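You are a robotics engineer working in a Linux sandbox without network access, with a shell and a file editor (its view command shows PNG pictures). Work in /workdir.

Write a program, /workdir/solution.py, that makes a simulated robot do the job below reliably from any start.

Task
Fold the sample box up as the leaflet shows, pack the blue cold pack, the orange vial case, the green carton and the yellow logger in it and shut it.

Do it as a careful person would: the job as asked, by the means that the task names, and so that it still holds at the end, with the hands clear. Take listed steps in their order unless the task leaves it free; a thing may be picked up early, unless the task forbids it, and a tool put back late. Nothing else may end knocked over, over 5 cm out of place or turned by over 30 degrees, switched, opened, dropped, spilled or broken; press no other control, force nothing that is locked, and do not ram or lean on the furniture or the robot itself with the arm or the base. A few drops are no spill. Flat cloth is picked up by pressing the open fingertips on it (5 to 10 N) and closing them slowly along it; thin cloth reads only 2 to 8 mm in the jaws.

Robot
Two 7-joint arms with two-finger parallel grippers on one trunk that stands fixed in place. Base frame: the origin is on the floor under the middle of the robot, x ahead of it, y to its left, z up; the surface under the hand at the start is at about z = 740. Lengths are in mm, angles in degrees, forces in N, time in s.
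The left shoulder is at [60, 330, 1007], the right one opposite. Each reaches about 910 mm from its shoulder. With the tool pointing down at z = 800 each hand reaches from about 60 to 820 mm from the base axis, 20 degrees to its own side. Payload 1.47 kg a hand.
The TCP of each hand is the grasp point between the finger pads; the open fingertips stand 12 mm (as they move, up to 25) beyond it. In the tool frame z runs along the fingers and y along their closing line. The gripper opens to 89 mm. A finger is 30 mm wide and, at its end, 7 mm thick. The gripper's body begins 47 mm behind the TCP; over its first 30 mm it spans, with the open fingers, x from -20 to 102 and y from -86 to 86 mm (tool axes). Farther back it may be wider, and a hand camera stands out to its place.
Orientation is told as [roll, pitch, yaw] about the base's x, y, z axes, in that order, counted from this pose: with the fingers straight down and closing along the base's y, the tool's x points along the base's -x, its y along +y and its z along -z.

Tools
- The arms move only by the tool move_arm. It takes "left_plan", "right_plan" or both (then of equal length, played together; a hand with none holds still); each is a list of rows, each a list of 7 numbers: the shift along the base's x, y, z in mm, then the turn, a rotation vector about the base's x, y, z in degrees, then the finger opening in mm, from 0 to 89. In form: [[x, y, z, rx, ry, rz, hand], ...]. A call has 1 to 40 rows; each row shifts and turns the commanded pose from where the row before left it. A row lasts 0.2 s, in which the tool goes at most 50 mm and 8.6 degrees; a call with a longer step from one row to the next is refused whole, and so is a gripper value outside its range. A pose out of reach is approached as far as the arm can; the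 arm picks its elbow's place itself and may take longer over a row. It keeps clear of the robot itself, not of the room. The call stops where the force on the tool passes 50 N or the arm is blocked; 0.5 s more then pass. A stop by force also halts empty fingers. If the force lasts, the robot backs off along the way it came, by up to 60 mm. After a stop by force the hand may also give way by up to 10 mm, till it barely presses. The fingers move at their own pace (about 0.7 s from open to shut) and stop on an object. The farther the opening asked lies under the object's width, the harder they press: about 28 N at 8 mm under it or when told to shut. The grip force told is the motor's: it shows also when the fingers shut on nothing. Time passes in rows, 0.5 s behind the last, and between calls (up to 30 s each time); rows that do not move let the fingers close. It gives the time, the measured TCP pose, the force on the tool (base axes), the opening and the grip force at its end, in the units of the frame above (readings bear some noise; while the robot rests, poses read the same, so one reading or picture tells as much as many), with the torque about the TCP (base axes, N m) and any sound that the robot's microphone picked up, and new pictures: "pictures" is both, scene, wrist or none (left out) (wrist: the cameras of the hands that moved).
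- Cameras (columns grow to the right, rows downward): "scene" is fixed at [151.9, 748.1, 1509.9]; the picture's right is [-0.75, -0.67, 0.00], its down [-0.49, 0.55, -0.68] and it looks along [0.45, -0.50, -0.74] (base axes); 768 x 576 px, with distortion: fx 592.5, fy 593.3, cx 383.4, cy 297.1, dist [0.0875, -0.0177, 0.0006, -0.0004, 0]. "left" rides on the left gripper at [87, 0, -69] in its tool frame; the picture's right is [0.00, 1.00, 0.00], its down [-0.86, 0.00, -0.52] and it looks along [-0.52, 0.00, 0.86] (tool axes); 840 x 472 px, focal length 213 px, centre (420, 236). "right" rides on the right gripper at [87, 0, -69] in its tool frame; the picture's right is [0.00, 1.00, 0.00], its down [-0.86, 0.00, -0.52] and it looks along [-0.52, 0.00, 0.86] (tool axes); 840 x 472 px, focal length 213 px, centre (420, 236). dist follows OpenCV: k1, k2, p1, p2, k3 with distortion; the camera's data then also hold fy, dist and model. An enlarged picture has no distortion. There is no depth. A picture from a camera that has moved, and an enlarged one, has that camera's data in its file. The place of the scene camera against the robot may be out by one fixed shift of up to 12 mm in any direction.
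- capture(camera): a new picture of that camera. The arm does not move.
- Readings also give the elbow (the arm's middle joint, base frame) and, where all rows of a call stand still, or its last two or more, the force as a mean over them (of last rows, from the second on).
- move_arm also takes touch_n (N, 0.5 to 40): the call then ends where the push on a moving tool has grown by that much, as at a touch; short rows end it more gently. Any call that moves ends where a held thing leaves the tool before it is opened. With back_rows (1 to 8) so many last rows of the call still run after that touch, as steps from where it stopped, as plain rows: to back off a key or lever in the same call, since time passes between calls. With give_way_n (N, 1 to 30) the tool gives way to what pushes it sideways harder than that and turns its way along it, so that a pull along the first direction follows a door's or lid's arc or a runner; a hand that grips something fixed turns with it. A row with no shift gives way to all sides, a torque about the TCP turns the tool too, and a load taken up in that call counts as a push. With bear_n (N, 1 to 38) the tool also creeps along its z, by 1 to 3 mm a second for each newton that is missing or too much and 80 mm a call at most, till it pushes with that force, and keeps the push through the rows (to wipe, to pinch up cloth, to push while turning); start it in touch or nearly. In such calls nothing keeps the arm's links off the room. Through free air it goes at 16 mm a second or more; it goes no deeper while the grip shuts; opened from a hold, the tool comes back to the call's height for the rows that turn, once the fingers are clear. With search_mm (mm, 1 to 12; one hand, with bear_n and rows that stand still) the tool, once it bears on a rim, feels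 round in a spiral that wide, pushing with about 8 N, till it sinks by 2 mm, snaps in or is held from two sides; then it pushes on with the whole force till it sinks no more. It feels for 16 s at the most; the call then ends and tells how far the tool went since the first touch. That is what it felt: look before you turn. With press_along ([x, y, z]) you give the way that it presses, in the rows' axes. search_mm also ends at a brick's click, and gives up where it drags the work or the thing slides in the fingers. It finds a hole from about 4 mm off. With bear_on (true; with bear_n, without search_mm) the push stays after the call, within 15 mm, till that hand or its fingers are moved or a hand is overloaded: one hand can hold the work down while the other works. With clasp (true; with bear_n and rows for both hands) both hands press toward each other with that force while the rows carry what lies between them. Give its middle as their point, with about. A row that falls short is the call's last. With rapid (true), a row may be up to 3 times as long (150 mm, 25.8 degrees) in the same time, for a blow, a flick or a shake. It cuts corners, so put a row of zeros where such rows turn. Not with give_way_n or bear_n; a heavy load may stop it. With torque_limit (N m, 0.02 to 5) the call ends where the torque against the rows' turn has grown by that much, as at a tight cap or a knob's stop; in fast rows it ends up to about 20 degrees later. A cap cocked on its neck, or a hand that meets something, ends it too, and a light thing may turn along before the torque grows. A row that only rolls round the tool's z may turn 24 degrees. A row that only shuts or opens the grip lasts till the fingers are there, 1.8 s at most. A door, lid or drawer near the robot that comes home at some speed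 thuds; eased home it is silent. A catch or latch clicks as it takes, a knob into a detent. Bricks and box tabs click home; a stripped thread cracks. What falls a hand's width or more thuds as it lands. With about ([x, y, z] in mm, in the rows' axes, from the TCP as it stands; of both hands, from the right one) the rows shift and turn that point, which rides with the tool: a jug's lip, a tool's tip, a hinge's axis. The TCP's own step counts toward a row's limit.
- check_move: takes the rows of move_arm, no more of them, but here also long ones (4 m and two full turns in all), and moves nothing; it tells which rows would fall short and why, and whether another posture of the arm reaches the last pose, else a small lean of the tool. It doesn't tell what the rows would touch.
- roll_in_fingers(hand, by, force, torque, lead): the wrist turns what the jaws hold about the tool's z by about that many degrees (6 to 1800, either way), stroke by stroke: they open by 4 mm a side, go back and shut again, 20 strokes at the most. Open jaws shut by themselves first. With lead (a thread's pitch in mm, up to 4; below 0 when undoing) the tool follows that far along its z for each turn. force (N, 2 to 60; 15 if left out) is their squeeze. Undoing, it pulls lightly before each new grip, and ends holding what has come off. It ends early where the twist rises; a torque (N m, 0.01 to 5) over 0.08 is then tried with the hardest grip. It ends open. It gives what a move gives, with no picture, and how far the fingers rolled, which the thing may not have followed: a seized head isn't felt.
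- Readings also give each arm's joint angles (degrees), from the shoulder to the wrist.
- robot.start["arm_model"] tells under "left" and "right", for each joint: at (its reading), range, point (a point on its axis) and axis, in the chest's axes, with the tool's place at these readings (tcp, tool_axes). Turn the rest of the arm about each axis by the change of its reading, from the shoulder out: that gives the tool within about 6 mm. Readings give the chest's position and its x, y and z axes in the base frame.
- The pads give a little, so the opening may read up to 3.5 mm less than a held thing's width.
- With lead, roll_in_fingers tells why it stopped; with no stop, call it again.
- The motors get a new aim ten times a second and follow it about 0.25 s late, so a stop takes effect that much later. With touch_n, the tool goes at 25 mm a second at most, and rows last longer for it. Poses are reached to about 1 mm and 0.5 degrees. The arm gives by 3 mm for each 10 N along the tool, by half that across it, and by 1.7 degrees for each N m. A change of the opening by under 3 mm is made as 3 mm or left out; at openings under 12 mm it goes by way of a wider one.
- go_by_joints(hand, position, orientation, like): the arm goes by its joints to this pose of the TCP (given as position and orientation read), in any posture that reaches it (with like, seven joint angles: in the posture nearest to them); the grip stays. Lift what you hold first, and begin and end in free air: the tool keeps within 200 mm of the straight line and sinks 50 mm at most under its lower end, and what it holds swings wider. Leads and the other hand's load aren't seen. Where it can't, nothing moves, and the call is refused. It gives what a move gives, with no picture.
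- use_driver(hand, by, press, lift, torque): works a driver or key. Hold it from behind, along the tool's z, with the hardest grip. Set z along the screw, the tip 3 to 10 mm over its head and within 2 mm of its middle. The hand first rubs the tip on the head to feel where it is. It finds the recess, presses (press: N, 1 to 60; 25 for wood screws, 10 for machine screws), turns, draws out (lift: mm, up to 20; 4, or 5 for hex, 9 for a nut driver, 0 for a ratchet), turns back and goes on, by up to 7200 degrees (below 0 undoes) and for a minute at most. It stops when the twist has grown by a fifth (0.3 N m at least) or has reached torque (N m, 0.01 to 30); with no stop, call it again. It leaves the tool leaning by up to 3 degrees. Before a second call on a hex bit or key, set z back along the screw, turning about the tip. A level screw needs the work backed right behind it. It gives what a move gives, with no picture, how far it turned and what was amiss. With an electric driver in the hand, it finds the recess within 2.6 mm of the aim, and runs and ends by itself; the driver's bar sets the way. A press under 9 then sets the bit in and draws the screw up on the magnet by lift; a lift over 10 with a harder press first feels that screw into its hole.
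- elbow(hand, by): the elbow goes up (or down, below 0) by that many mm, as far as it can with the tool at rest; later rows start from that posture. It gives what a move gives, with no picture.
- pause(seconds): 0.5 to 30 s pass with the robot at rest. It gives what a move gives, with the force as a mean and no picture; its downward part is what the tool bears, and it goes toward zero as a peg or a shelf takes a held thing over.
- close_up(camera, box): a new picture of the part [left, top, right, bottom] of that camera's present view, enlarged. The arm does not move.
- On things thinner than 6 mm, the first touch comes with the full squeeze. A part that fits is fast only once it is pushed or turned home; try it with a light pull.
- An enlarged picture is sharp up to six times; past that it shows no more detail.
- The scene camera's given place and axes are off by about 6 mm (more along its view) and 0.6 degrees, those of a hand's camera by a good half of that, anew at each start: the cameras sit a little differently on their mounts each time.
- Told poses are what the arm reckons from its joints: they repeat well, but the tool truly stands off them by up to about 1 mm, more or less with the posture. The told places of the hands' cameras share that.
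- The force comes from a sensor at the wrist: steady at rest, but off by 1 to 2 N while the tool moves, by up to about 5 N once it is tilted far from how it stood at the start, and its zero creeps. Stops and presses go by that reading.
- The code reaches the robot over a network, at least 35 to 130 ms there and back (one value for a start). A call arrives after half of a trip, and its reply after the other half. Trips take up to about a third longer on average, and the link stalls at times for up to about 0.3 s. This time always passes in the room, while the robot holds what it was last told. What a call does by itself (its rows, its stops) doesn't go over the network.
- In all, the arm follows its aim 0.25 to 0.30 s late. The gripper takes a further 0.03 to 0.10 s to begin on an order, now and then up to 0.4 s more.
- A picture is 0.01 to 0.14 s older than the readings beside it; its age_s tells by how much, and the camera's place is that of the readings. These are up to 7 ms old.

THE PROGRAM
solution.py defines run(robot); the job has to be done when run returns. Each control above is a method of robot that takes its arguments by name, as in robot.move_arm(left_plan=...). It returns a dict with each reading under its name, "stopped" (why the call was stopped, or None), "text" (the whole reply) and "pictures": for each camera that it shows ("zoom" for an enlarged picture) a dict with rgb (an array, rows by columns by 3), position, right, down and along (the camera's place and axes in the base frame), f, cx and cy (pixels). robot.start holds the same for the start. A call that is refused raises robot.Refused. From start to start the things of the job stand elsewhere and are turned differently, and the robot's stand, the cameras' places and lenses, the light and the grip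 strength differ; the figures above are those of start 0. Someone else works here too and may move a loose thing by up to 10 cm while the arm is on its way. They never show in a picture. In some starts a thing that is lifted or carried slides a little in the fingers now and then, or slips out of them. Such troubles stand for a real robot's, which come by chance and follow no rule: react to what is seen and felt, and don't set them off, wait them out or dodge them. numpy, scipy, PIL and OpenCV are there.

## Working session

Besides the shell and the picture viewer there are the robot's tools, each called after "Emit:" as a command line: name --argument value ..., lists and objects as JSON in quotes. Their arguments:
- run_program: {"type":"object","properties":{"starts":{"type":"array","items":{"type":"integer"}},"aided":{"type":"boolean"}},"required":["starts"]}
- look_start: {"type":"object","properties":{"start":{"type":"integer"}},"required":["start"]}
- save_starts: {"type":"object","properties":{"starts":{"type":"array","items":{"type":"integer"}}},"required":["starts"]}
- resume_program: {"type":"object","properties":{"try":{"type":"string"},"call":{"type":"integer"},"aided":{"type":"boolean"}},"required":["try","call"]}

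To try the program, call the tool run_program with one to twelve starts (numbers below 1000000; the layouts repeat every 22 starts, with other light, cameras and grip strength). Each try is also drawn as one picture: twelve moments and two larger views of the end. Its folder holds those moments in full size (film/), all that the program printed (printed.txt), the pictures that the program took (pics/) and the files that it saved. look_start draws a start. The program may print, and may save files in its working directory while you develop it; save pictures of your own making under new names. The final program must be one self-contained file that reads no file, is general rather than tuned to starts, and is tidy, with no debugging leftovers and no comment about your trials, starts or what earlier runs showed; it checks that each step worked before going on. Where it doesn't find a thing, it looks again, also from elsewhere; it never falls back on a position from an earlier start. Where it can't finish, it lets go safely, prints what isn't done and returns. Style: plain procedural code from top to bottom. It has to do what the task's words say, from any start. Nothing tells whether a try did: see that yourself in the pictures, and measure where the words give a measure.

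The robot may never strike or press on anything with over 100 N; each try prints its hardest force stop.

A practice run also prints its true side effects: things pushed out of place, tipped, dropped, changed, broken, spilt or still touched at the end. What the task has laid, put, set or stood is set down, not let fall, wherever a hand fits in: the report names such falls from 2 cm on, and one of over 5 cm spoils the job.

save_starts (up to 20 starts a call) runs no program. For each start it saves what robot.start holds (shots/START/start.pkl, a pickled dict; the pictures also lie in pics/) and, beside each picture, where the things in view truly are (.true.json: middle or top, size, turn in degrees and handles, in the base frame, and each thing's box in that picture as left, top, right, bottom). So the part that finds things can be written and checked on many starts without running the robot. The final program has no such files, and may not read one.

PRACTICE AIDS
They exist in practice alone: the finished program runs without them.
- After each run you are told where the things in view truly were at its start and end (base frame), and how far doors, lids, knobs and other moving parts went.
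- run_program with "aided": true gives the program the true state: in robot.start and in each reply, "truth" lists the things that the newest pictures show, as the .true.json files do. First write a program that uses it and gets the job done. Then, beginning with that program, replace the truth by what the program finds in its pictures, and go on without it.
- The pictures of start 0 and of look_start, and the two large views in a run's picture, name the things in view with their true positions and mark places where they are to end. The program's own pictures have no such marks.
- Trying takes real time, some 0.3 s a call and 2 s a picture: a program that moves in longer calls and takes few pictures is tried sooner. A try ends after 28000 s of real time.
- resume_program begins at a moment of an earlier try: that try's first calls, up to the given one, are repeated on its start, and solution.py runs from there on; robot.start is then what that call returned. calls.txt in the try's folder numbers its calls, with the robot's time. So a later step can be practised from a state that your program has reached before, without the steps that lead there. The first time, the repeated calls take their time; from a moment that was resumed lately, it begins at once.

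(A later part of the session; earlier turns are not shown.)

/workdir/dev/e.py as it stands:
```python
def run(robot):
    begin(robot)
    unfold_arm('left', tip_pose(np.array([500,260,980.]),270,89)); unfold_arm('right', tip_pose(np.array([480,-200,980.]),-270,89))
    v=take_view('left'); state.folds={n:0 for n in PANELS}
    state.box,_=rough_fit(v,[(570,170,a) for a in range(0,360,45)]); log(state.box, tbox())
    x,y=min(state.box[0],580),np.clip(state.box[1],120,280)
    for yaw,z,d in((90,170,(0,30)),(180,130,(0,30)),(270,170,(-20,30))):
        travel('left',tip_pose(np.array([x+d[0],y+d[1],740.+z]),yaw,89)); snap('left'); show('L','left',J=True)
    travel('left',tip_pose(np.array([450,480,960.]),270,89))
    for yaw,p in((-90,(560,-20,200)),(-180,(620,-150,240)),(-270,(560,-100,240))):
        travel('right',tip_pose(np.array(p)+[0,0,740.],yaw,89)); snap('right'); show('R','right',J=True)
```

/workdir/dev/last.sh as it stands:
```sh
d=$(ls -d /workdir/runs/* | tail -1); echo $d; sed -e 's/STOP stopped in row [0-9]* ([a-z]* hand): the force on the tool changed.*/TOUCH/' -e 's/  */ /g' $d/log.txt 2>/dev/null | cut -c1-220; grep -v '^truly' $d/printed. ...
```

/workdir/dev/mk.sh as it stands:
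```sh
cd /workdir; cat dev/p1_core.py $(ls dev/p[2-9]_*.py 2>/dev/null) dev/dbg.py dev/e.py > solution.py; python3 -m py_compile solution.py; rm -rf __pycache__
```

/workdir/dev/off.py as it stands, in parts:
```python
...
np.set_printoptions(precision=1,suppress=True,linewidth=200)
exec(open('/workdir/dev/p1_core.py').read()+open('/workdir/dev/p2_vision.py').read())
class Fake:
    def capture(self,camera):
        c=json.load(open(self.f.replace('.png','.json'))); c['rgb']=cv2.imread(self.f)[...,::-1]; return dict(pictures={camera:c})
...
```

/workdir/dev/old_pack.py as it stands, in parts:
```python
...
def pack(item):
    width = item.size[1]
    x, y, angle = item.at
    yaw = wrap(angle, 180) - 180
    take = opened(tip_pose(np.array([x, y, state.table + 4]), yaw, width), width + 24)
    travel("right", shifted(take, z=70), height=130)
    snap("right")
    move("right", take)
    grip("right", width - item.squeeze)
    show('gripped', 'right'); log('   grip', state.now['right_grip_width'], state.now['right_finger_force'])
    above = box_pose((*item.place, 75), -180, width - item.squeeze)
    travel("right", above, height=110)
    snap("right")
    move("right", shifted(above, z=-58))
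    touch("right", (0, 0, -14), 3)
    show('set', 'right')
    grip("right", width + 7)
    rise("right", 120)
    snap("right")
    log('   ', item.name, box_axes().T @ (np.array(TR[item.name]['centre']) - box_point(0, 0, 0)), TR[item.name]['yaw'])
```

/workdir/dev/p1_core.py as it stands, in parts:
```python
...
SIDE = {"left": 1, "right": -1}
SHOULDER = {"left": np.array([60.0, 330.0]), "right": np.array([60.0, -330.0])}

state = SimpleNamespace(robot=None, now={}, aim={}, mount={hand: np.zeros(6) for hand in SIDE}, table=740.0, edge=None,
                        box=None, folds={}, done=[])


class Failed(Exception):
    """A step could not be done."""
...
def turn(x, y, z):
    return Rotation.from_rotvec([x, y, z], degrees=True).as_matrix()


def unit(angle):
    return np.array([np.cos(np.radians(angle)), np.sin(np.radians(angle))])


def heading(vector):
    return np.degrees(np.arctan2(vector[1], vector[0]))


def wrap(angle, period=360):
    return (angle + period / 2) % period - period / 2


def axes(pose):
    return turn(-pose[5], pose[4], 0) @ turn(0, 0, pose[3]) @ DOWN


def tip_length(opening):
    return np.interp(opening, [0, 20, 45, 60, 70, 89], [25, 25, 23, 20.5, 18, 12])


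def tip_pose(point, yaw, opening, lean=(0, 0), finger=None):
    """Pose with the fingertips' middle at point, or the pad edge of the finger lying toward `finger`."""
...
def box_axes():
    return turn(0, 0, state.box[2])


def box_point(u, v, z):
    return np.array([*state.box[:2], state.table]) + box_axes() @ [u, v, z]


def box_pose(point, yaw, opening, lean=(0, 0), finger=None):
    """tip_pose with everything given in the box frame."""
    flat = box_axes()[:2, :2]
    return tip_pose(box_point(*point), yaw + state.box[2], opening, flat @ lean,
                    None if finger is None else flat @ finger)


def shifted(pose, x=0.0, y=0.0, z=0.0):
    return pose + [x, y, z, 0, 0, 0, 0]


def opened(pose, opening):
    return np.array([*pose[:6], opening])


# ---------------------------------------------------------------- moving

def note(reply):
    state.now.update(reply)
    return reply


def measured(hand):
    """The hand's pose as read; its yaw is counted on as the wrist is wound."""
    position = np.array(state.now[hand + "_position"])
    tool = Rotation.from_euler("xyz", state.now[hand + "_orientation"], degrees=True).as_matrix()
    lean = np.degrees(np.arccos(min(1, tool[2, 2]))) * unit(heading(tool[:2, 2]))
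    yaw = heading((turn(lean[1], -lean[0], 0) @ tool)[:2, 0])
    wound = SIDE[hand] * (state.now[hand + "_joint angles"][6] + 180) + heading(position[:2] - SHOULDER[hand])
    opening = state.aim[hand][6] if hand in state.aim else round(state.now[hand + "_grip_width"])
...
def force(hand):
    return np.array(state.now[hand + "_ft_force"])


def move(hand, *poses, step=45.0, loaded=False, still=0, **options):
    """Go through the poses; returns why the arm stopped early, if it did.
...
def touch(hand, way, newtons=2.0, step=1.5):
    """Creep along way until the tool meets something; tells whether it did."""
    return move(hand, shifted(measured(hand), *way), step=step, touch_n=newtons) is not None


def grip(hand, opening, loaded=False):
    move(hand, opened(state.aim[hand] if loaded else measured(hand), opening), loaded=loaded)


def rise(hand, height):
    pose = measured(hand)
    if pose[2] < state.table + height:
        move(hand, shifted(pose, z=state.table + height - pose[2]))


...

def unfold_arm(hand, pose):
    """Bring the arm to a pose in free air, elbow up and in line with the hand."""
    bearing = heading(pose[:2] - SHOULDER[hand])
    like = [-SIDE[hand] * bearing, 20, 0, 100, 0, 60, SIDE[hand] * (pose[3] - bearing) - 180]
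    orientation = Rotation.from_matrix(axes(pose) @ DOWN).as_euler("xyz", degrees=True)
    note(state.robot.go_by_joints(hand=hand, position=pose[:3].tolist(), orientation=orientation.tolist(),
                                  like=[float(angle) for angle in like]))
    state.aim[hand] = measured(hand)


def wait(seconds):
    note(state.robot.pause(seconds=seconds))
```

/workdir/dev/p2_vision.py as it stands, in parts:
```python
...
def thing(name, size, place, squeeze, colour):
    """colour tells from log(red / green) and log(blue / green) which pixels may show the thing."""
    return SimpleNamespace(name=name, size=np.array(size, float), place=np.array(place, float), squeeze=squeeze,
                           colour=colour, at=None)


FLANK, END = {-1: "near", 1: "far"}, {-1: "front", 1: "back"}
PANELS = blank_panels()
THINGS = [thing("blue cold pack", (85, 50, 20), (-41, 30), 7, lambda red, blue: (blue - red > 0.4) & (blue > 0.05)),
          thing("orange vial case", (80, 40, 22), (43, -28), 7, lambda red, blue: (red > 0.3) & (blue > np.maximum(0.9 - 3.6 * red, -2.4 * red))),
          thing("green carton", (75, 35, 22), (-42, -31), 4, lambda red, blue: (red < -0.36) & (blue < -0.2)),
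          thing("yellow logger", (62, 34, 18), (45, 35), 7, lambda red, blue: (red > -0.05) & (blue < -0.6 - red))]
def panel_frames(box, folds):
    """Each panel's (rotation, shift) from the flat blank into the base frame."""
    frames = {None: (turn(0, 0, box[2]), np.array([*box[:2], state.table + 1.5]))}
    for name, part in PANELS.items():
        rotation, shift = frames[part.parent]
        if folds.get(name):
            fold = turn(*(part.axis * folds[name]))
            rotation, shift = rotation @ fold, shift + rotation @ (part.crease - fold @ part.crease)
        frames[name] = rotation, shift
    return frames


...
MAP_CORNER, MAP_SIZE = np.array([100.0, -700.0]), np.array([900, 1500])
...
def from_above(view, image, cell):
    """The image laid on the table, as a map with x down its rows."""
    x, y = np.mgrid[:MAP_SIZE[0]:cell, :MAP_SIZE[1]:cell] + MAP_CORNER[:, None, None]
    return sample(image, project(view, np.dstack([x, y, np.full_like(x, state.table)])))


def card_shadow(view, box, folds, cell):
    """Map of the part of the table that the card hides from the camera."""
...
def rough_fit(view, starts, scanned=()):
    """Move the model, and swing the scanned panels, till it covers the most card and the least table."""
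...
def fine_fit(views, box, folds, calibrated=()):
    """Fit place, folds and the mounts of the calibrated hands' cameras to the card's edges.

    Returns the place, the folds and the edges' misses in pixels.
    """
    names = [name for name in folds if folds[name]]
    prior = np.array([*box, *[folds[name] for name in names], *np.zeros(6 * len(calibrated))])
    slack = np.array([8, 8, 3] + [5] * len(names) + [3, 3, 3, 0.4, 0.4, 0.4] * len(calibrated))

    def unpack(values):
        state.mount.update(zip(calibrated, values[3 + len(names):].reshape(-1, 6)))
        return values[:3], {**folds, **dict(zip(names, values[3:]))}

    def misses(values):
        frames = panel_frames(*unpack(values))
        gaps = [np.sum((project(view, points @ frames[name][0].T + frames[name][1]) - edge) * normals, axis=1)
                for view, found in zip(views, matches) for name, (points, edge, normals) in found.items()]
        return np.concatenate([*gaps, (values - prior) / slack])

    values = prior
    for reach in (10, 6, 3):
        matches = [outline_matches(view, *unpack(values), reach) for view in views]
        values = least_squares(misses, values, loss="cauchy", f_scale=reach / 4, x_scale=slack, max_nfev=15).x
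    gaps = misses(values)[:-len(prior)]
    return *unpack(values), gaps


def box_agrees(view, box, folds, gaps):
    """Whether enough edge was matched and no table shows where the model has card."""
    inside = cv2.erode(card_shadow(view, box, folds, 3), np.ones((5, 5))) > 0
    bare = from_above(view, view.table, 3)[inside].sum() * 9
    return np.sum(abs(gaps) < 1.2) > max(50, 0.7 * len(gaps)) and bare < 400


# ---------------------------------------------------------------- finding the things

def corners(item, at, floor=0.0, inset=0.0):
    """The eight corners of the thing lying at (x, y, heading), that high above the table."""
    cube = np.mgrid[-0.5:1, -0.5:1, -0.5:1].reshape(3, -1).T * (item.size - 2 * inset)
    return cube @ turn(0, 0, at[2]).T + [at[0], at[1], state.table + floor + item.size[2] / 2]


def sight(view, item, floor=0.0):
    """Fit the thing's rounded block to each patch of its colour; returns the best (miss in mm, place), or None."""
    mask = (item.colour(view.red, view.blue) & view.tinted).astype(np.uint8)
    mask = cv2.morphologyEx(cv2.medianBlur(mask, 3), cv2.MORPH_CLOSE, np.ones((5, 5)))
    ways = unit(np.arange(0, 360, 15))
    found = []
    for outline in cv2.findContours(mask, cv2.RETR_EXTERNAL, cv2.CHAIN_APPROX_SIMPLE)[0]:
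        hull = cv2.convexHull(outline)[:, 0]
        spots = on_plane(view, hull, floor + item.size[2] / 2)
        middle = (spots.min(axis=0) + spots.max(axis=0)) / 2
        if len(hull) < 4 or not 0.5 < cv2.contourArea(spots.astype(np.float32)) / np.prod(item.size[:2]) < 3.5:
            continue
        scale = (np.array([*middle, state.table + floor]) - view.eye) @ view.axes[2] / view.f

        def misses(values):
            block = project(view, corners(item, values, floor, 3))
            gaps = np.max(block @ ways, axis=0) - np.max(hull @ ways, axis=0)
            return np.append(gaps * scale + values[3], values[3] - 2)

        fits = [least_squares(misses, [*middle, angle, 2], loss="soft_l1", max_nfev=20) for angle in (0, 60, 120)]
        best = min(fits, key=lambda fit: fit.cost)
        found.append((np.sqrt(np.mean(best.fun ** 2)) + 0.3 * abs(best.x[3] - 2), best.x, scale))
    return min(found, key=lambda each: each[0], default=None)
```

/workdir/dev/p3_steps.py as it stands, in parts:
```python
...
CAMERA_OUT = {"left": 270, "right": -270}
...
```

```bash
cd /workdir
python3 - <<'E'
p='/workdir/dev/p1_core.py'; s=open(p).read()
s=s.replace('''state = SimpleNamespace(robot=None, now={}, aim={}, mount={hand: np.zeros(6) for hand in SIDE}, table=740.0, edge=None,
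                        box=None, folds={}, done=[])
''','''PARKING = {"left": (450.0, 500.0), "right": (480.0, -150.0)}
REACH = 708.0  # mm from shoulder to wrist that the arm is asked for at most
TABLE = 740.0

state = SimpleNamespace(robot=None, now={}, aim={}, unloaded=None, carried=None, mount={hand: np.zeros(6) for hand in SIDE},
                        top=None, free=None, box=None, folds={}, loose=set())
''')
s=s.replace('state.table','TABLE')
s=s.replace('''def opened(pose, opening):
    return np.array([*pose[:6], opening])
''','''def opened(pose, opening):
    return np.array([*pose[:6], opening])


def at_least(pose, height):
    return shifted(pose, z=max(0.0, TABLE + height - pose[2]))


def carried_along(pose, was, now):
    """The pose that stands to the box at `now` as this one did at `was`."""
    spin = turn(0, 0, now[2] - was[2])[:2, :2]
    return np.array([*(spin @ (pose[:2] - was[:2]) + now[:2]), pose[2], pose[3] + now[2] - was[2], *(spin @ pose[4:6]), pose[6]])


def stretch(hand, pose):
    """How far the wrist stands from the shoulder."""
    return np.linalg.norm(pose[:3] - 272 * axes(pose)[:, 2] - [*SHOULDER[hand], 1007])
''')
a=s.index('def rise('); b=s.index('def unfold_arm')
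s=s[:a]+'''def glide(hand, *poses, **options):
    """A move through free air."""
    if move(hand, *poses, **options):
        raise Failed("the %s arm was stopped on its way" % hand)


def rise(hand, height):
    glide(hand, at_least(measured(hand), height))


def travel(hand, pose, height=110.0):
    """Go up, over and down to the pose."""
    start = measured(hand)
    height = max(height, min(start[2], pose[2]) - TABLE)
    way = [opened(at_least(start, height), start[6])] if start[2] < TABLE + height - 1 else []
    way += [at_least(pose, height)] if pose[2] < TABLE + height - 1 else []
    glide(hand, *way, pose)


def park(hand):
    pose = measured(hand)
    travel(hand, tip_pose(np.array([*PARKING[hand], TABLE + 200]), pose[3], pose[6]), height=130)


'''+s[b:]
open(p,'w').write(s)

p='/workdir/dev/p2_vision.py'; s=open(p).read()
s=s.replace('state.table','TABLE')
s=s.replace('''    names = [name for name in folds if folds[name]]
''','''    names = sorted(state.loose)
''')
a=s.index('def box_agrees'); b=s.index('# ---------------------------------------------------------------- finding the things')
s=s[:a]+'''def misfit(view, box, folds):
    """Areas (mm2) of table seen where the model has card, and of card seen beside the model."""
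    def grown(by):
        return cv2.dilate(shadow, np.ones((by, by))) > 0

    shadow = card_shadow(view, box, folds, 3)
    card = view.lit & (view.tan > 0.26) & ~np.any([cv2.dilate(item.colour(view.red, view.blue).astype(np.uint8), np.ones((9, 9)))
                                                  for item in THINGS], axis=0)
    bare = from_above(view, view.table, 3)[cv2.erode(shadow, np.ones((7, 7))) > 0]
    return 9 * bare.sum(), 9 * from_above(view, card, 3)[grown(19) & ~grown(7)].sum()


def box_agrees(view, box, folds, gaps):
    return np.sum(abs(gaps) < 1.5) > max(40, 0.6 * len(gaps)) and max(misfit(view, box, folds)) < 900


def see_box(hand, scanned=()):
    """Bring the model up to date with one picture; tells whether the two agree."""
    view = take_view(hand)
    nearby = [state.box + [*(60 * unit(way)), spin] for way in range(0, 360, 90) for spin in (-15, 15)]
    for starts in ([], [state.box], nearby)[bool(scanned):]:
        guess = rough_fit(view, starts, scanned) if starts else (state.box, state.folds)
        box, folds, gaps = fine_fit([view], *guess)
        if box_agrees(view, box, folds, gaps):
            state.box, state.folds = box, folds
            return True
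    return False


def look_at_box(hand, *scanned):
    """Find the box and the scanned folds anew: from where the hand is, then from higher up."""
    for _ in range(3):
        if see_box(hand, scanned):
            return
        glide(hand, shifted(measured(hand), z=50))
        scanned = sorted(state.loose)
    raise Failed("the box does not look as it should by now")


def approach(hand, pose, height=110.0):
    """Look at the box from above the pose, then go down to where the pose is by that look."""
    was = state.box
    travel(hand, at_least(pose, height), height)
    look_at_box(hand)
    travel(hand, carried_along(pose, was, state.box), height)


'''+s[b:]
s=s.replace('''        found.append((np.sqrt(np.mean(best.fun ** 2)) + 0.3 * abs(best.x[3] - 2), best.x, scale))
    return min(found, key=lambda each: each[0], default=None)
''','''        miss = np.sqrt(np.mean(best.fun ** 2)) + 0.3 * abs(best.x[3] - 2)
        if miss < 2.8 and cv2.pointPolygonTest(state.top, tuple(best.x[:2]), True) > -20:
            found.append((miss, best.x[:3]))
    return min(found, key=lambda each: each[0], default=(None, None))[1]
''').replace("returns the best (miss in mm, place), or None.","returns the best (x, y, heading), or None.")
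s+='''

def views_from(hand, stands):
    """One view from each (x, y, height, yaw), taken only when it is asked for."""
    for x, y, height, yaw in stands:
        travel(hand, tip_pose(np.array([x, y, TABLE + height]), yaw, 89))
        yield take_view(hand)


BLANK_STANDS = [(550, 200, 180, 90), (560, 200, 140, 180), (540, 220, 180, 270)]
THING_STANDS = [(560, -20, 200, -90), (620, -150, 240, -180), (560, -150, 240, -270)]
SPARE_STANDS = [(680, -250, 170, -130), (460, -300, 170, -230), (560, 40, 200, -180), (520, -80, 260, -30)]


def find_thing(item):
    """Search the table and the tray for the thing."""
    for view in views_from("right", THING_STANDS + SPARE_STANDS):
        item.at = sight(view, item)
        if item.at is not None:
            return
    raise Failed("the %s was not found" % item.name)


def map_table(views):
    """Keep the outline of the table top and a map of where it is bare."""
    seen = np.max([from_above(view, view.table, 4) for view in views], axis=0) > 0.5
    state.free = cv2.morphologyEx(seen.astype(np.uint8), cv2.MORPH_OPEN, np.ones((5, 5)))
    outlines = cv2.findContours(state.free, cv2.RETR_EXTERNAL, cv2.CHAIN_APPROX_SIMPLE)[0]
    if not outlines:
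        raise Failed("the table was not seen")
    state.top = cv2.convexHull((max(outlines, key=cv2.contourArea)[:, 0, ::-1] * 4 + MAP_CORNER).astype(np.float32))[:, 0]


def survey():
    """See the blank from all sides, which also tells how the cameras sit on their mounts, and find the things."""
    for hand in SIDE:
        unfold_arm(hand, tip_pose(np.array([*PARKING[hand], TABLE + 240]), CAMERA_OUT[hand], 89))
    state.folds = dict.fromkeys(PANELS, 0.0)
    for shift in ([0, 0, 0, 0], [-40, 70, 40, 20], [30, -50, 20, -20]):
        views = list(views_from("left", np.add(BLANK_STANDS, shift)))
        park("left")
        views += views_from("right", np.add(THING_STANDS, shift))
        park("right")
        for view in views[:3]:
            guess = rough_fit(view, [(570, 170, yaw) for yaw in range(-45, 300, 45)])
            box, folds, gaps = fine_fit(views, *guess, calibrated=list(SIDE))
            if all(box_agrees(each, box, folds, gaps) for each in views):
                state.box = np.array([*box[:2], wrap(box[2] - 90) + 90])
                map_table(views)
                for item in THINGS:
                    item.at = next((at for at in (sight(each, item) for each in views[:2:-1]) if at is not None), None)
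                    if item.at is None:
                        find_thing(item)
                return
            state.mount = {hand: np.zeros(6) for hand in SIDE}
    raise Failed("the flat box was not found")
'''
open(p,'w').write(s)
p='/workdir/dev/p1_core.py'; s=open(p).read()
s=s.replace('PARKING = {','CAMERA_OUT = {"left": 270, "right": -270}  # yaw that turns a hand\'s camera away from the other hand\nPARKING = {')
open(p,'w').write(s)
E
cat > dev/p3_things.py <<'E'


# ---------------------------------------------------------------- handling the things

def grasp(item):
    """The pose that has the thing between the pads. A far one is reached by leaning along it, and turns as they close."""
    bearing = heading(item.at[:2] - SHOULDER["right"])
    skew = wrap(item.at[2] - bearing, 180)
    for lean in range(0, 48, 3):
        along = bearing + skew - np.clip(skew, -0.5 * lean, 0.5 * lean) * (abs(skew) > 40)
        tip = [*(item.at[:2] + 0.15 * lean * unit(along)), TABLE + 4 + 14 * np.sin(np.radians(lean))]
        pose = tip_pose(np.array(tip), along - 180, item.size[1], -lean * unit(along))
        if stretch("right", pose) < REACH:
            return opened(pose, item.size[1] + 16 + 0.7 * abs(along - bearing - skew))
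    raise Failed("the %s lies out of reach" % item.name)


def holds(item):
    return abs(state.now["right_grip_width"] - item.size[1] + 2) < 5 and state.now["right_finger_force"] > 1.5


def take(item):
    """Look at the thing from just above, and close the fingers on it; returns the pose of the grip."""
    for _ in range(6):
        was = item.at
        travel("right", opened(shifted(grasp(item), z=75), 89), height=110)
        item.at = sight(take_view("right"), item)
        if item.at is None:
            find_thing(item)
        elif np.linalg.norm(item.at[:2] - was[:2]) < 25 and abs(wrap(item.at[2] - was[2], 180)) < 20:
            pose = grasp(item)
            travel("right", shifted(pose, z=36), height=0)
            if not move("right", pose, step=5, touch_n=4):
                grip("right", item.size[1] - item.squeeze)
                if holds(item):
                    state.carried = item
                    return opened(pose, item.size[1] - item.squeeze)
                grip("right", pose[6])
    raise Failed("the %s could not be gripped" % item.name)


def set_down(item, pose):
    """Lower the thing to about the pose, till it is felt to stand, and let it go."""
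    travel("right", shifted(pose, z=30), height=0)
    touch("right", (0, 0, -36), 3, step=3)
    grip("right", item.size[1] + 7)
    state.carried = None
    rise("right", 110)


def footprint(item, margin):
    """Map of the table under the thing and that far round it."""
    mask = np.zeros_like(state.free)
    spots = (corners(item, item.at, inset=-margin)[:, :2] - MAP_CORNER)[:, ::-1] / 4
    return cv2.fillConvexPoly(mask, cv2.convexHull(np.round(spots).astype(np.int32)), 1) > 0


def swept(places, margin):
    """Map of the table that the flat blank covers on its way through the places, and that far round it."""
    mask = np.zeros_like(state.free)
    outline = np.vstack([part.outline for part in PANELS.values()])
    for was, now in zip(places, places[1:]):
        for x, y, yaw in np.linspace(was, now, 16):
            spots = ((outline @ turn(0, 0, yaw).T)[:, :2] + [x, y] - MAP_CORNER)[:, ::-1] / 4
            cv2.fillConvexPoly(mask, cv2.convexHull(np.round(spots).astype(np.int32)), 1)
    return cv2.distanceTransform(1 - mask, cv2.DIST_L2, 5) * 4 <= margin


def free_spot(item, taken):
    """The nearest place within easy reach with room for the thing and the fingers."""
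    bare = ((state.free > 0) | footprint(item, 16)) & ~taken
    for other in THINGS:
        if other is not item and not other.packed:
            bare &= ~footprint(other, 4)
    room = cv2.distanceTransform(bare.astype(np.uint8), cv2.DIST_L2, 5) * 4
    cells = np.moveaxis(np.indices(room.shape), 0, -1) * 4 + MAP_CORNER
    room *= abs(np.linalg.norm(cells - SHOULDER["right"], axis=2) - 530) < 150
    if room.max() < 44:
        raise Failed("there is no room to put the %s aside" % item.name)
    spots = cells[room >= min(room.max(), 64)]
    return spots[np.argmin(np.linalg.norm(spots - item.at[:2], axis=1))]


def put_aside(item, taken):
    """Move the thing to a free spot, if it lies in the way or too far off to be packed with an upright hand."""
    for _ in range(4):
        if not (taken & footprint(item, 0)).any() and not grasp(item)[4:6].any():
            return
        free_spot(item, taken)
        pose = take(item)
        shift = free_spot(item, taken) - item.at[:2]
        state.free |= footprint(item, 16) & (cv2.fillConvexPoly(
            np.zeros_like(state.free), np.round((state.top - MAP_CORNER)[:, ::-1] / 4).astype(np.int32), 1) > 0)
        item.at = item.at + [*shift, 0]
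        if not move("right", shifted(pose, z=34), shifted(pose, *shift, 34), step=25) and holds(item):
            set_down(item, shifted(pose, *shift))
        else:
            state.carried = None
            rise("right", 110)
            find_thing(item)
    raise Failed("the %s could not be put aside" % item.name)


def in_hand(item, height):
    """Where the held thing is, whose underside hangs about that high; None if it is not seen."""
    return sight(take_view("right"), item, height)


def pack(item):
    """Carry the thing over its place in the tray, see how it sits in the fingers, and set it down."""
    for _ in range(5):
        put_aside(item, swept([state.box, state.box], 10))
        pose = take(item)
        goal = opened(box_pose((*item.place, 7), -180, item.size[1]), pose[6])
        if not move("right", shifted(pose, z=72), shifted(goal, z=69), step=30) and holds(item):
            see_box("right")
            goal = opened(box_pose((*item.place, 7), -180, item.size[1]), pose[6])
            at = in_hand(item, 72)
            if at is not None:
                goal[:2] += measured("right")[:2] - at[:2]
            set_down(item, goal)
            item.packed = True
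            return
        state.carried = None
        rise("right", 110)
        find_thing(item)
    raise Failed("the %s could not be packed" % item.name)
E
sed -i 's/colour=colour, at=None)/colour=colour, at=None, packed=False)/' dev/p2_vision.py
mv dev/p3_steps.py dev/old_steps.py; mv dev/p5_lid.py dev/old_lid.py
cat > dev/p4_fold.py <<'E'


# ---------------------------------------------------------------- folding

ACROSS, ALONG = np.array([1.0, 0.0]), np.array([0.0, 1.0])
OTHER = {"left": "right", "right": "left"}
PRESS = dict(bear_n=34, bear_on=True, press_along=[0, 0, -1])
GIVE = 0.6  # mm that a fingertip yields sideways for each newton


def holder(hand, u, v, lean=25, opening=50, turned=0):
    """Pose of a hand that is about to hold the card down, leaning away from the other hand."""
    return box_pose((u, v, 22), CAMERA_OUT[hand] + turned, opening, lean * unit(90 * SIDE[hand] + turned))


def hold(hand, pose):
    """Press the card on the table with both fingertips."""
    approach(hand, pose, height=130)
    if not touch(hand, (0, 0, -24), 4):
        raise Failed("the card was not felt under the holding hand")
    state.unloaded = force(hand)
    move(hand, still=5, **PRESS)


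def brace(hand, push):
    """Let the holding hand lean against a coming sideways push (base axes, N)."""
    missing = push[:2] - (force(hand) - state.unloaded)[:2]
    move(hand, shifted(state.aim[hand], *(-0.7 * missing)), loaded=True, step=2.5, still=2, **PRESS)


def flap(name, crease, inward, length, yaw):
    return SimpleNamespace(name=name, crease=np.array(crease, float), inward=np.array(inward, float), length=length, yaw=yaw)


def flap_pose(part, out, z, opening, tilt):
    """Pose with the working pad's edge `out` mm outside the crease and z above the table."""
    return box_pose((*(part.crease - out * part.inward), z), part.yaw, opening, -tilt * part.inward, -part.inward)


def flap_contact(part, angle):
    """Where the pad's edge stands (out, z) to hold the flap at that angle."""
    cos, sin = unit(angle)
    below = np.interp(angle, [45, 90], [10, 14])
    if angle <= 90:
        return part.length * cos + 1.5 * sin - 1.5, max(1.0, part.length * sin - below)
    radius = part.length - below
    return radius * cos + 1.5 * sin, 1.5 + radius * sin - 1.5 * cos


def pry(hand, part):
    """Lift a flat flap by the pad's friction on its edge, far enough for it to stay off the table."""
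    length = part.length
    for attempt in range(6):
        squeeze = 12.0 + attempt
        inward = box_axes() @ [*part.inward, 0]
        brace(OTHER[hand], 5 * inward)
        approach(hand, flap_pose(part, length + 6, 6, 89, 3), height=105)
        touch(hand, (0, 0, -10), 3)
        low = max(measured(hand)[2], flap_pose(part, 0, 0.4 + 0.4 * (attempt % 3), 89, 3)[2])
        way = [flap_pose(part, out, 0, 89, 3) for out in (length + 6, length, length - 5)]
        for pose, z in zip(way, (low, low, low - 1)):
            pose[2] = z
        free = force(hand)
        move(hand, *way, step=3, still=3)
        push = (free - force(hand)) @ inward
        if push < 2:
            continue
        start, radius = shifted(state.aim[hand], *(GIVE * (squeeze - push) * inward)), length - GIVE * squeeze
        arc = [shifted(start, *(radius * (1 - cos) * inward + [0, 0, (radius + 3) * sin]))
               for cos, sin in map(unit, np.linspace(0, 44, 9))]
        move(hand, arc[0], *arc, loaded=True, still=3)
        push = (free - force(hand)) @ inward
        move(hand, shifted(state.aim[hand], *(-34 * inward)), loaded=True, step=12)
        if push > 2:
            state.folds[part.name] = 20.0
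            state.loose.add(part.name)
            return
    raise Failed("the %s would not come off the table" % part.name)


def push_up(hand, part, angle):
    """Push a flap that stands off the table over to the angle; returns the way back."""
    angles = np.linspace(10, angle, int(angle / 6))
    way = [flap_pose(part, *flap_contact(part, a), 60 if a < 70 else 30, 5) for a in angles]
    outside = flap_pose(part, part.length + 8, 30, 60, 5)
    if np.linalg.norm(measured(hand)[:2] - outside[:2]) > 40 or measured(hand)[2] > TABLE + 100:
        travel(hand, outside, height=105)
    glide(hand, outside, shifted(outside, z=-28.5), *way, still=2)
    return [pose for pose, a in zip(way, angles) if a >= 0.5 * angle][::-2]


def fold_over(hand, part, angle, seconds):
    """Fold the flap to the angle and keep it there, so that its crease sets before it springs back."""
    if part.name not in state.loose:
        pry(hand, part)
    back = push_up(hand, part, angle)
    wait(seconds)
    glide(hand, *back, shifted(back[-1], z=60), loaded=True)
    state.folds[part.name] = 0.57 * angle - 2


def set_fold(part, angle, seconds, least, stand):
    """Overfold with the left hand, further each time, till the flap is seen to rest at `least` degrees or more."""
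    for _ in range(4):
        fold_over("left", part, angle, seconds)
        travel("left", box_pose((*stand, 110), part.yaw, 89))
        look_at_box("left", part.name)
        if state.folds[part.name] >= least:
            return
        angle, seconds = min(173, angle + 2 + 1.5 * (least - state.folds[part.name])), min(30, 1.5 * seconds)
    raise Failed("the %s keeps springing back" % part.name)


def side_wall(sign, facing=1):
    return flap(FLANK[sign] + " side", (101.5 * sign, 25 * facing), -sign * ACROSS, 52.5, 180 + 90 * facing)


def carry_box(hand, *places):
    """Slide the box, pinched by a wall, through the places (x, y, yaw), and let go of it."""
    start, was = shifted(measured(hand), z=1.5), state.box
    stops = [was, *places]
    way = [carried_along(start, was, place) for first, last in zip(stops, stops[1:])
           for place in np.linspace(first, last, 2 + int(abs(last[2] - first[2]) / 4))[1:]]
    glide(hand, *way, step=20)
    state.box = np.array(places[-1], float)
    grip(hand, 40)
    rise(hand, 130)


def work_places():
    """The blank's way to where both hands reach all of it; one that lies the wrong way round is swung lid toward the robot."""
    edge = state.top[:, 0].min()
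    x = np.clip(edge + 85, 525, 550)
    y = np.interp(x, [525, 550], [232, 212])
    swing = [(max(500, edge + 60), y, yaw) for yaw in (state.box[2], 0) if state.box[2] > 60]
    return [np.array(place, float) for place in (*swing, (x, y, 0))]


def clear_the_way():
    places = work_places()
    taken = swept([state.box, *places], 6) | swept(places[-1:] * 2, 28)
    for item in sorted(THINGS, key=lambda each: each.at[1]):
        put_aside(item, taken)


def bring_to_work_place():
    """Stand the nearer side up where the blank lies, and slide the blank by it."""
    facing = 1 if state.box[2] < 90 else -1
    turned = 90 * (facing - 1) - 0.5 * wrap(state.box[2], 180)
    short = np.clip(stretch("right", holder("right", 0, -50 * facing, turned=turned)) - REACH, 0, 35)
    hold("right", holder("right", -short * facing, -50 * facing, turned=turned))
    part = side_wall(-facing, facing)
    pry("left", part)
    push_up("left", part, 90)
    glide("left", box_pose((*part.crease, 30), part.yaw, 10), loaded=True)
    grip("left", 0)
    state.folds[part.name] = 55.0
    park("right")
    carry_box("left", *work_places())
    travel("left", box_pose((0, 60, 130), 270, 89))
    look_at_box("left", part.name)


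def raise_sides():
    hold("right", holder("right", 0, -50))
    for sign in FLANK:
        set_fold(side_wall(sign), 163, 10, 84, (0, 50))


def fold_ear(hand, sign):
    """Sweep an ear round its crease with the inner finger, then squeeze it toward its wall.

    The left hand does the back ears and the right hand the front ears.
    """
    end = SIDE[hand]

    def pose(u, v, opening, z=14.0):
        return box_pose((sign * u, end * v, z), CAMERA_OUT[hand], opening, 15 * end * ALONG, -sign * ACROSS)

    approach(hand, pose(140, 112, 20, 75))
    way = []
    for fold in np.linspace(0, 120, 11):
        cos, sin = unit(fold)
        u = 102.5 - 34 * sin + np.interp(fold, [0, 70, 110], [14, 7, -3])
        way.append(pose(u, 78 + 34 * cos + 15 * sin, max(20, 5 * np.ceil((126 - u) / 5))))
    squeeze = [pose(103 - opening, v, opening) for opening, v in ((32, 58), (24, 52), (20, 50))]
    glide(hand, pose(140, 112, 20), *way, *squeeze, still=2)
    wait(3)
    clear = pose(70, 98, 60)
    glide(hand, way[-1], way[-3], clear, shifted(clear, z=80), loaded=True)
    state.folds["%s %s ear" % (FLANK[sign], END[end])] = 90.0


def fold_ears():
    brace("right", np.zeros(3))
    for sign in (1, -1):
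        fold_ear("left", sign)
    park("right")
    hold("left", holder("left", 0, 58, lean=12, opening=30))
    for sign in (1, -1):
        fold_ear("right", sign)


def roll_inner_wall(part):
    """The leading finger rolls the inner wall over the ears while the other comes to back the front wall."""
    outline = np.array([[0, 0], [7, 0], [13, 11]]) @ turn(0, 0, 25)[:2, :2].T

    def leading(crease, angle, radius):
        along, normal = unit(180 - angle), unit(270 - angle)
        v, z = crease + radius * along + (1.5 + np.max(-outline @ normal)) * normal
        return box_pose((0, v, z), -180, 55, -25 * ALONG, ALONG)

    rising = [leading(np.array([-81.5, 1.5]), angle, 92) for angle in np.linspace(35, 90, 8)]
    curling = [leading(np.array([-80.0, 54.5]), angle, 39) for angle in np.linspace(100, 180, 9)]
    travel("right", shifted(rising[0], *(box_axes() @ [0, -25, 0])), height=150)
    glide("right", *rising, *curling)
    for z, opening, tilt in ((36, 45, 25), (33, 41, 12), (31, 36, 0), (23, 30, 0), (18, 29, 0), (12, 26, 0), (12, 20, 0), (12, 14, 0)):
        move("right", flap_pose(part, 1.0, z, opening, tilt), loaded=True, step=4)
    move("right", flap_pose(part, -3.5, 12, 0, 0), loaded=True, step=4, still=3)
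    grip("right", 30)
    rise("right", 100)


def press_tabs_home():
    for u in (0, -55, 55):
        travel("right", box_pose((u, -76, 70), -180, 0), height=0)
        touch("right", (0, 0, -20), 4)
        move("right", still=5, bear_n=20, press_along=[0, 0, -1])
        rise("right", 95)


def close_front():
    part = flap("front wall", (0, -81.5), ALONG, 111, -180)
    fold_over("right", part, 92, 10)
    roll_inner_wall(part)
    press_tabs_home()
    state.loose.clear()
    state.folds.update(dict.fromkeys(("near side", "far side", "front wall", "wall top", "inner wall"), 90.0))
    park("left")
    travel("right", box_pose((0, -30, 130), -180, 89))
    look_at_box("right")


def fold_wings_and_flap():
    """Slide the tray toward the right hand, so that it can hold the lid down, and crease the lid's three flaps."""
    travel("right", box_pose((0, -78, 30), -180, 40))
    grip("right", 0)
    carry_box("right", work_places()[-1] - [0, 90, 0])
    hold("right", holder("right", 0, 165))
    for sign in FLANK:
        set_fold(flap(FLANK[sign] + " wing", (97 * sign, 245), -sign * ACROSS, 44, 270), 170, 8, 89, (0, 270))
    set_fold(flap("flap", (0, 288), -ALONG, 42, 180), 118, 3, 55, (0, 265))
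    park("right")
E
cat > dev/p5_lid.py <<'E'


# ---------------------------------------------------------------- the lid

def lid_point(total, radius, off=0.0):
    """(v, z) of a point on the lid, or `off` mm outside it, when the back wall and then the lid have turned by `total`."""
    hinge = np.array([81.5, 1.5]) + 53 * unit(min(total, 90))
    return hinge + radius * unit(total) + off * unit(total - 90)


def hold_side_wall():
    approach("right", box_pose((-101.5, -30, 40), -270, 35, -42 * ALONG), height=130)
    grip("right", 0)


def let_go_side_wall():
    grip("right", 30)
    glide("right", shifted(measured("right"), *(box_axes() @ [0, -70, 70])))


def raise_back_wall():
    """Lift the lid by its far wing, which creases the back wall."""
    def pose(total, opening):
        return box_pose((94, *lid_point(total, 100, -24)), 270, opening, (30 - total) * ALONG - 8 * ACROSS)

    hold_side_wall()
    approach("left", pose(0, 35), height=130)
    grip("left", 0)
    glide("left", *[pose(total, 0) for total in np.linspace(0, 85, 18)], still=2)
    wait(5)
    glide("left", *[pose(total, 0) for total in np.linspace(80, 40, 9)], loaded=True)
    grip("left", 35)
    glide("left", shifted(measured("left"), *(-70 * axes(measured("left"))[:, 2])))
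    rise("left", 260)
    let_go_side_wall()
    park("left")
    state.folds["back wall"] = 32.0
    state.loose.add("back wall")
    travel("right", box_pose((0, 0, 150), -180, 89))
    look_at_box("right", "back wall")


def lid_pose(total):
    """The left hand pushing the lid; toward the end it turns so that its other finger backs the back wall."""
    if total < 145:
        v, z = lid_point(total, np.interp(total, [128, 145], [120, 80]), np.interp(total, [0, 50, 120, 145], [25, 15, 4, 1.5]))
        return box_pose((0, v, max(z, 22)), np.interp(total, [70, 120], [270, 180]), np.interp(total, [100, 125], [20, 89]),
                        40 * ALONG, ACROSS - ALONG)
    behind = np.array([84.0, 42.0])
    points = np.array([lid_point(total, radius, 1.5) for radius in np.arange(60, 100, 0.2)]) - behind
    front = points[np.argmin(abs(np.linalg.norm(points, axis=1) - 89))]
    return box_pose((0, *behind), 180, 89, wrap(180 - heading(front)) * ALONG, ALONG)


def tuck_pose(v, z, lean):
    return box_pose((0, v, z), -270, 50, -lean * ALONG)


def shut_lid():
    """The left hand swings the lid over, and the right one bends its flap in behind the front wall."""
    hold_side_wall()
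    travel("left", shifted(lid_pose(15), y=70), height=240)
    glide("left", *map(lid_pose, np.arange(15, 129, 4)), still=2)
    let_go_side_wall()
    state.folds.update({"back wall": 90.0, "lid": 38.0})
    state.loose.add("lid")
    see_box("right")
    glide("left", *map(lid_pose, np.linspace(131, 160, 11)), still=2)
    state.folds["lid"] = 70.0
    see_box("right")
    travel("right", tuck_pose(-122, 72, 0), height=95)
    glide("right", tuck_pose(-105, 67, 0), tuck_pose(-93, 61, 5), tuck_pose(-80, 60, 14), step=6, still=2)
    glide("left", *map(lid_pose, (162, 164, 166, 167)), still=2)
    glide("right", tuck_pose(-110, 70, 14), tuck_pose(-150, 100, 30))
    glide("left", *map(lid_pose, np.linspace(170, 181.5, 6)), still=2)
    wait(20)
    down = measured("left")
    glide("left", shifted(down, y=4, z=10), shifted(down, y=4, z=100), step=15)
    park("left")
    wait(10)
    state.folds["lid"] = 90.0
    travel("right", box_pose((0, 0, 130), -180, 89))
    look_at_box("right", "lid")
    park("right")
E
cat > dev/p6_run.py <<'E'


# ---------------------------------------------------------------- the job

def pack_things():
    for item in THINGS:
        pack(item)


def let_go():
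    """Set down what is still held and take both hands clear."""
    if state.carried is not None:
        touch("right", (0, 0, TABLE - measured("right")[2]), 4, step=5)
    for hand in SIDE:
        grip(hand, min(89, state.now[hand + "_grip_width"] + 20))
        move(hand, at_least(measured(hand), 200))


STEPS = [("find the box and the things", survey), ("make room", clear_the_way),
         ("bring the box within reach", bring_to_work_place), ("raise the sides", raise_sides), ("fold the ears in", fold_ears),
         ("fold the front wall over", close_front), ("fold the lid's wings and flap", fold_wings_and_flap),
         ("raise the back wall", raise_back_wall), ("pack the things", pack_things), ("shut the lid", shut_lid)]


def run(robot):
    state.robot = robot
    note(robot.start)
    for hand in SIDE:
        state.aim[hand] = measured(hand)
    for number, (_, step) in enumerate(STEPS):
        try:
            step()
        except (Failed, robot.Refused) as trouble:
            let_go()
            print("Stopped: %s. Not done: %s." % (trouble, "; ".join(name for name, _ in STEPS[number:])))
            return
    print("The box is folded, packed and shut.")
E
cat > dev/dbg.py <<'E'


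# ================================================================ DEV ONLY
import json, pickle, time, traceback
np.set_printoptions(precision=1, suppress=True, linewidth=200)
LOG = open('log.txt', 'w')
def log(*a): print(*a, file=LOG, flush=True)
TR = {}
NC = [0]
SAVED = open('looks.pkl', 'wb')
STATES = open('states.pkl', 'wb')
_note = note
def note(reply):
    NC[0] += 1
    for t in reply.get('truth', []) or []: TR[t['name']] = t
    for l in reply.get('text', '').split('\n'):
        if any(w in l.lower() for w in ('click', 'thud', 'sound', 'crack')): log('    SOUND', NC[0] - 1, l[:100])
    st = reply.get('stopped')
    if st and 'changed' not in st: log('    STOP', NC[0] - 1, st[:140])
    return _note(reply)
def short(n): return n.replace('sample box ', '').replace('left ', 'N').replace('right ', 'F').replace('near ', 'N').replace('far ', 'F').replace('back ', 'b').replace('front ', 'f').replace('lid ', '').replace(' wall', '').replace('side', 'S').replace('wing', 'W').replace('ear', 'E').replace('wall', '')
def tname(n): return 'sample box ' + n.replace('near ', 'left ').replace('far ', 'right ').replace('wing', 'lid wing').replace('flap', 'lid flap')
def fresh(): return {t['name']: t for t in state.now.get('truth', []) or []}
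def tbox():
    b = TR['sample box']; yaw = b['yaw']
    ax = [t['axis'] for n, t in fresh().items() if n.endswith(('back wall', 'front wall', 'left side', 'right side'))]
    if ax: yaw += np.mean([wrap(heading(a) - yaw, 90) for a in ax]) * 0.7
    return np.array([*b['centre'][:2], yaw])
def tipb(h, finger=None):
    p = measured(h); p[6] = state.now[h + '_grip_width']; R = axes(p)
    a = 0 if finger is None else np.sign(R[:2, 1] @ (box_axes()[:2, :2] @ finger)) * p[6] / 2
    return box_axes().T @ (p[:3] + R @ [0, a, tip_length(p[6])] - box_point(0, 0, 0))
def angles(): return ' '.join(f"{short(n)}{t['now']:.0f}" for n, t in sorted(TR.items()) if 'now' in t and abs(t['now']) > 0.6)
def show(tag, h=None, finger=None, J=False):
    s = ''
    if h: s = f"{h[0]} tip{tipb(h, finger)} F{box_axes().T @ force(h)} g{state.now[h+'_grip_width']:.0f}" + (str(np.array(state.now[h + '_joint angles']).round().astype(int)) if J else '')
    log(f"#{NC[0]-1} t{state.now['t']:.0f}", tag, s, angles())
def snap(cam): return take_view(cam)
_take_view = take_view
def take_view(hand):
    v = _take_view(hand)
    pickle.dump(dict(call=NC[0] - 1, hand=hand, truth=fresh(), box=state.box, folds=dict(state.folds), loose=set(state.loose), mount=dict(state.mount), top=state.top), SAVED); SAVED.flush()
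    return v
_box_agrees = box_agrees
def box_agrees(view, box, folds, gaps):
    ok = _box_agrees(view, box, folds, gaps)
    if state.box is not None or not ok:
        e = ''
        if 'sample box' in fresh():
            d = box - tbox(); d[2] = wrap(d[2]); e = f"err{d}"
        e += ' ' + ' '.join(f"{short(n)}{folds[n]:.0f}" + (f"/{fresh()[tname(n)]['now']:.0f}" if tname(n) in fresh() else '') for n in sorted(state.loose))
        log(f"  look#{NC[0]-1} {view.hand[0]} {'ok' if ok else 'BAD'} n{np.sum(abs(gaps) < 1.5)}/{len(gaps)} a{np.round(misfit(view, box, folds)).astype(int)} {e}")
    return ok
_sight = sight
def sight(view, item, floor=0.0):
    at = _sight(view, item, floor)
    if state.folds.get('front wall') or at is None or view.eye[2] < TABLE + 215:
        t = fresh().get(item.name)
        log(f"  sight#{NC[0]-1} {item.name[0]} floor{floor:.0f}", at, '' if t is None or at is None else f"err{np.r_[at[:2] - t['centre'][:2], wrap(at[2] - t['yaw'] - 90 * (item.name[0] == 'y'), 180)]} z{t['foot_top_z'][0] - 740:.0f} tilt{t['tilt']}")
    return at
SC = []
def zoom(P=(0, 0, 20), r=130):
    if not SC: SC.append(state.robot.start['pictures'].get('scene') or note(state.robot.capture(camera='scene'))['pictures']['scene'])
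    c = SC[0]; d = box_point(*P) - np.array(c['position']); z = d @ c['along']
    x = c['cx'] + c['f'] * (d @ c['right']) / z; y = c['cy'] + c['f'] * (d @ c['down']) / z; w = r * c['f'] / z
    note(state.robot.close_up(camera='scene', box=[int(max(0, x - w * 4 / 3)), int(max(0, y - w)), int(min(768, x + w * 4 / 3)), int(min(576, y + w))]))
def traced(name, hand=None):
    f = globals()[name]
    def g(*a, **k):
        r = f(*a, **k)
        h = hand or next((x for x in a if isinstance(x, str) and x in SIDE), None)
        show(name + ' ' + ' '.join(short(x.name) for x in a if hasattr(x, 'name')), h)
        return r
    globals()[name] = g
for _n in ('pry', 'push_up', 'hold'): traced(_n)
for _n in ('take', 'set_down', 'roll_inner_wall'): traced(_n, 'right')
def stepped(i, name, f):
    def g():
        keep = {k: v for k, v in vars(state).items() if k not in ('robot', 'now', 'carried')}
        pickle.dump(dict(step=i, call=NC[0] - 1, state=keep, things=[(t.at, t.packed) for t in THINGS], TR=TR), STATES); STATES.flush()
        t0 = time.time()
        try: f()
        except Exception as e:
            log('FAILED', ' < '.join(f"{x.name}:{x.lineno}" for x in traceback.extract_tb(e.__traceback__)[::-1] if x.name != 'g'), e); raise
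        show(f"== {i} {name} ({time.time() - t0:.0f}s) box{state.box}")
    return g
STEPS[:] = [(n, stepped(i, n, f)) for i, (n, f) in enumerate(STEPS)]
E
echo > dev/e.py; sh dev/mk.sh; python3 -m pyflakes solution.py 2>/dev/null | head
```

```text
(no output)
```

Emit:
run_program --starts '[2]' --aided true

```text
start 2: the program ran to its end; ended at 110 s after 53 calls; force stops 0; side effects: none; picture: runs/035_start2/film.png
truly, at the start (base frame, mm): sample box middle [575.0, 99.0, 741.0], turned 14.0 degrees; blue cold pack middle [610.0, -240.0, 750.0], turned -127.0 degrees; sample box inside top [575.0, 101.0, 743.0], turned 14.0 degrees; orange vial case middle [466.0, -117.0, 751.0], turned 153.0 degrees; green carton middle [722.0, -162.0, 751.0], turned -172.0 degrees; yellow logger middle [777.0, -251.0, 749.0], turned -8.0 degrees; sample box left back ear middle [425.0, 173.0, 741.0], turned to 0.0 degrees (shut 90.0, open 0.0); sample box left side middle [451.0, 69.0, 741.0], turned to 0.0 degrees (shut 90.0, open 0.0); sample box back wall middle [550.0, 204.0, 741.0], turned to -0.0 degrees (shut 90.0, open 0.0); sample box left lid wing middle [410.0, 280.0, 741.0], turned to 0.0 degrees (shut 90.0, open 0.0); sample box lid middle [525.0, 304.0, 741.0], turned to -0.0 degrees (shut 90.0, open 0.0); sample box left front ear middle [477.0, -36.0, 741.0], turned to -0.0 degrees (shut 90.0, open 0.0); sample box front wall middle [601.0, -6.0, 741.0], turned to -0.0 degrees (shut 90.0, open 0.0); sample box wall top middle [609.0, -35.0, 741.0], turned to -0.0 degrees (shut 90.0, open 0.0); sample box right back ear middle [674.0, 234.0, 741.0], turned to 0.0 degrees (shut 90.0, open 0.0); sample box lid flap middle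 [501.0, 400.0, 741.0], turned to 0.0 degrees (shut 90.0, open 0.0)
truly, at the end (base frame, mm): sample box middle [599.0, 108.0, 742.0], turned 15.0 degrees; blue cold pack middle [610.0, -240.0, 750.0], turned -127.0 degrees; sample box inside top [599.0, 110.0, 743.0], turned 15.0 degrees; orange vial case middle [466.0, -117.0, 751.0], turned 153.0 degrees; green carton middle [722.0, -162.0, 751.0], turned -172.0 degrees; yellow logger middle [735.0, -261.0, 749.0], turned -12.0 degrees; sample box left side middle [483.0, 77.0, 761.0], turned to 46.6 degrees (shut 90.0, open 0.0); sample box left back ear middle [455.0, 180.0, 761.0], turned to 0.0 degrees (shut 90.0, open 0.0); sample box left front ear middle [512.0, -27.0, 761.0], turned to 0.0 degrees (shut 90.0, open 0.0); sample box front wall middle [627.0, 3.0, 741.0], turned to -0.0 degrees (shut 90.0, open 0.0); sample box wall top middle [635.0, -25.0, 741.0], turned to 0.0 degrees (shut 90.0, open 0.0); sample box inner wall middle [643.0, -54.0, 742.0], turned to 0.0 degrees (shut 90.0, open 0.0); sample box back wall middle [571.0, 212.0, 741.0], turned to -0.0 degrees (shut 90.0, open 0.0); sample box right front ear middle [751.0, 38.0, 742.0], turned to 0.0 degrees (shut 90.0, open 0.0); sample box right side middle [723.0, 141.0, 742.0], turned to 0.0 degrees (shut 90.0, open 0.0); sample box left lid wing middle [430.0, 284.0, 742.0], turned to 0.0 degrees (shut 90.0, open 0.0)
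truly, parts that move: sample box left back ear turns from 90 (shut) to 0 (open) degrees: 0 at the start, 0 to 0 on the way, 0 at the end; sample box left side turns from 90 (shut) to 0 (open) degrees: 0 at the start, 0 to 89.2 on the way, 46.6 at the end; sample box back wall turns from 90 (shut) to 0 (open) degrees: -0 at the start, -0 to -0 on the way, -0 at the end; sample box left lid wing turns from 90 (shut) to 0 (open) degrees: 0 at the start, 0 to 0 on the way, 0 at the end; sample box lid turns from 90 (shut) to 0 (open) degrees: -0 at the start, -0 to -0 on the way, -0 at the end; sample box left front ear turns from 90 (shut) to 0 (open) degrees: -0 at the start, -0 to -0 on the way, 0 at the end; sample box front wall turns from 90 (shut) to 0 (open) degrees: -0 at the start, -0 to -0 on the way, -0 at the end; sample box wall top turns from 90 (shut) to 0 (open) degrees: -0 at the start, -0 to -0 on the way, 0 at the end
Stopped: the right arm was stopped on its way. Not done: bring the box within reach; raise the sides; fold the ears in; fold the front wall over; fold the lid's wings and flap; raise the back wall; pack the things; shut the lid.
```

```bash
cd /workdir; sh dev/last.sh
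```

```text
/workdir/runs/035_start2
#16 t38 == 0 find the box and the things (24s) box[575. 99.3 14. ] 
 sight#18 y floor0 None 
 sight#20 y floor0 None 
 sight#24 y floor0 [ 777.5 -251.5 83.6] err[ 0.5 -0.5 1.6] z0 tilt0
#27 t61 take yellow logger r tip[ 111.5 -387.1 4.6] F[-0.6 0. 2.2] g34 
#32 t69 set_down yellow logger r tip[ 70.1 -386.7 87. ] F[-0.3 0.1 -0.9] g41 
#32 t69 == 1 make room (20s) box[575. 99.3 14. ] 
 look#34 r ok n247/254 a[0 2] err[ 2.3 -0.3 0.2] 
#37 t80 hold r tip[ 3.8 -49.4 9.3] F[-10.6 -4.8 33.3] g52 
 look#40 l ok n228/239 a[5 0] err[-1.5 0.3 0.2] 
#45 t96 pry NS l tip[-122.2 24.6 35. ] F[-0.5 0.1 -0.1] g89 NS14
#46 t101 push_up NS l tip[-88.4 24.2 41. ] F[-4.1 -0.3 1.5] g31 NS84
 STOP 49 stopped in row 3 (right hand): the held thing left the tool; the commanded pose is now the measured one
FAILED glide:162 < travel:175 < park:180 < bring_to_work_place:823 the right arm was stopped on its way
Stopped: the right arm was stopped on its way. Not done: bring the box within reach; raise the sides; fold the ears in; fold the front wall over; fold the lid's wings and flap; raise the back wall; pack the things; shut the lid.
```

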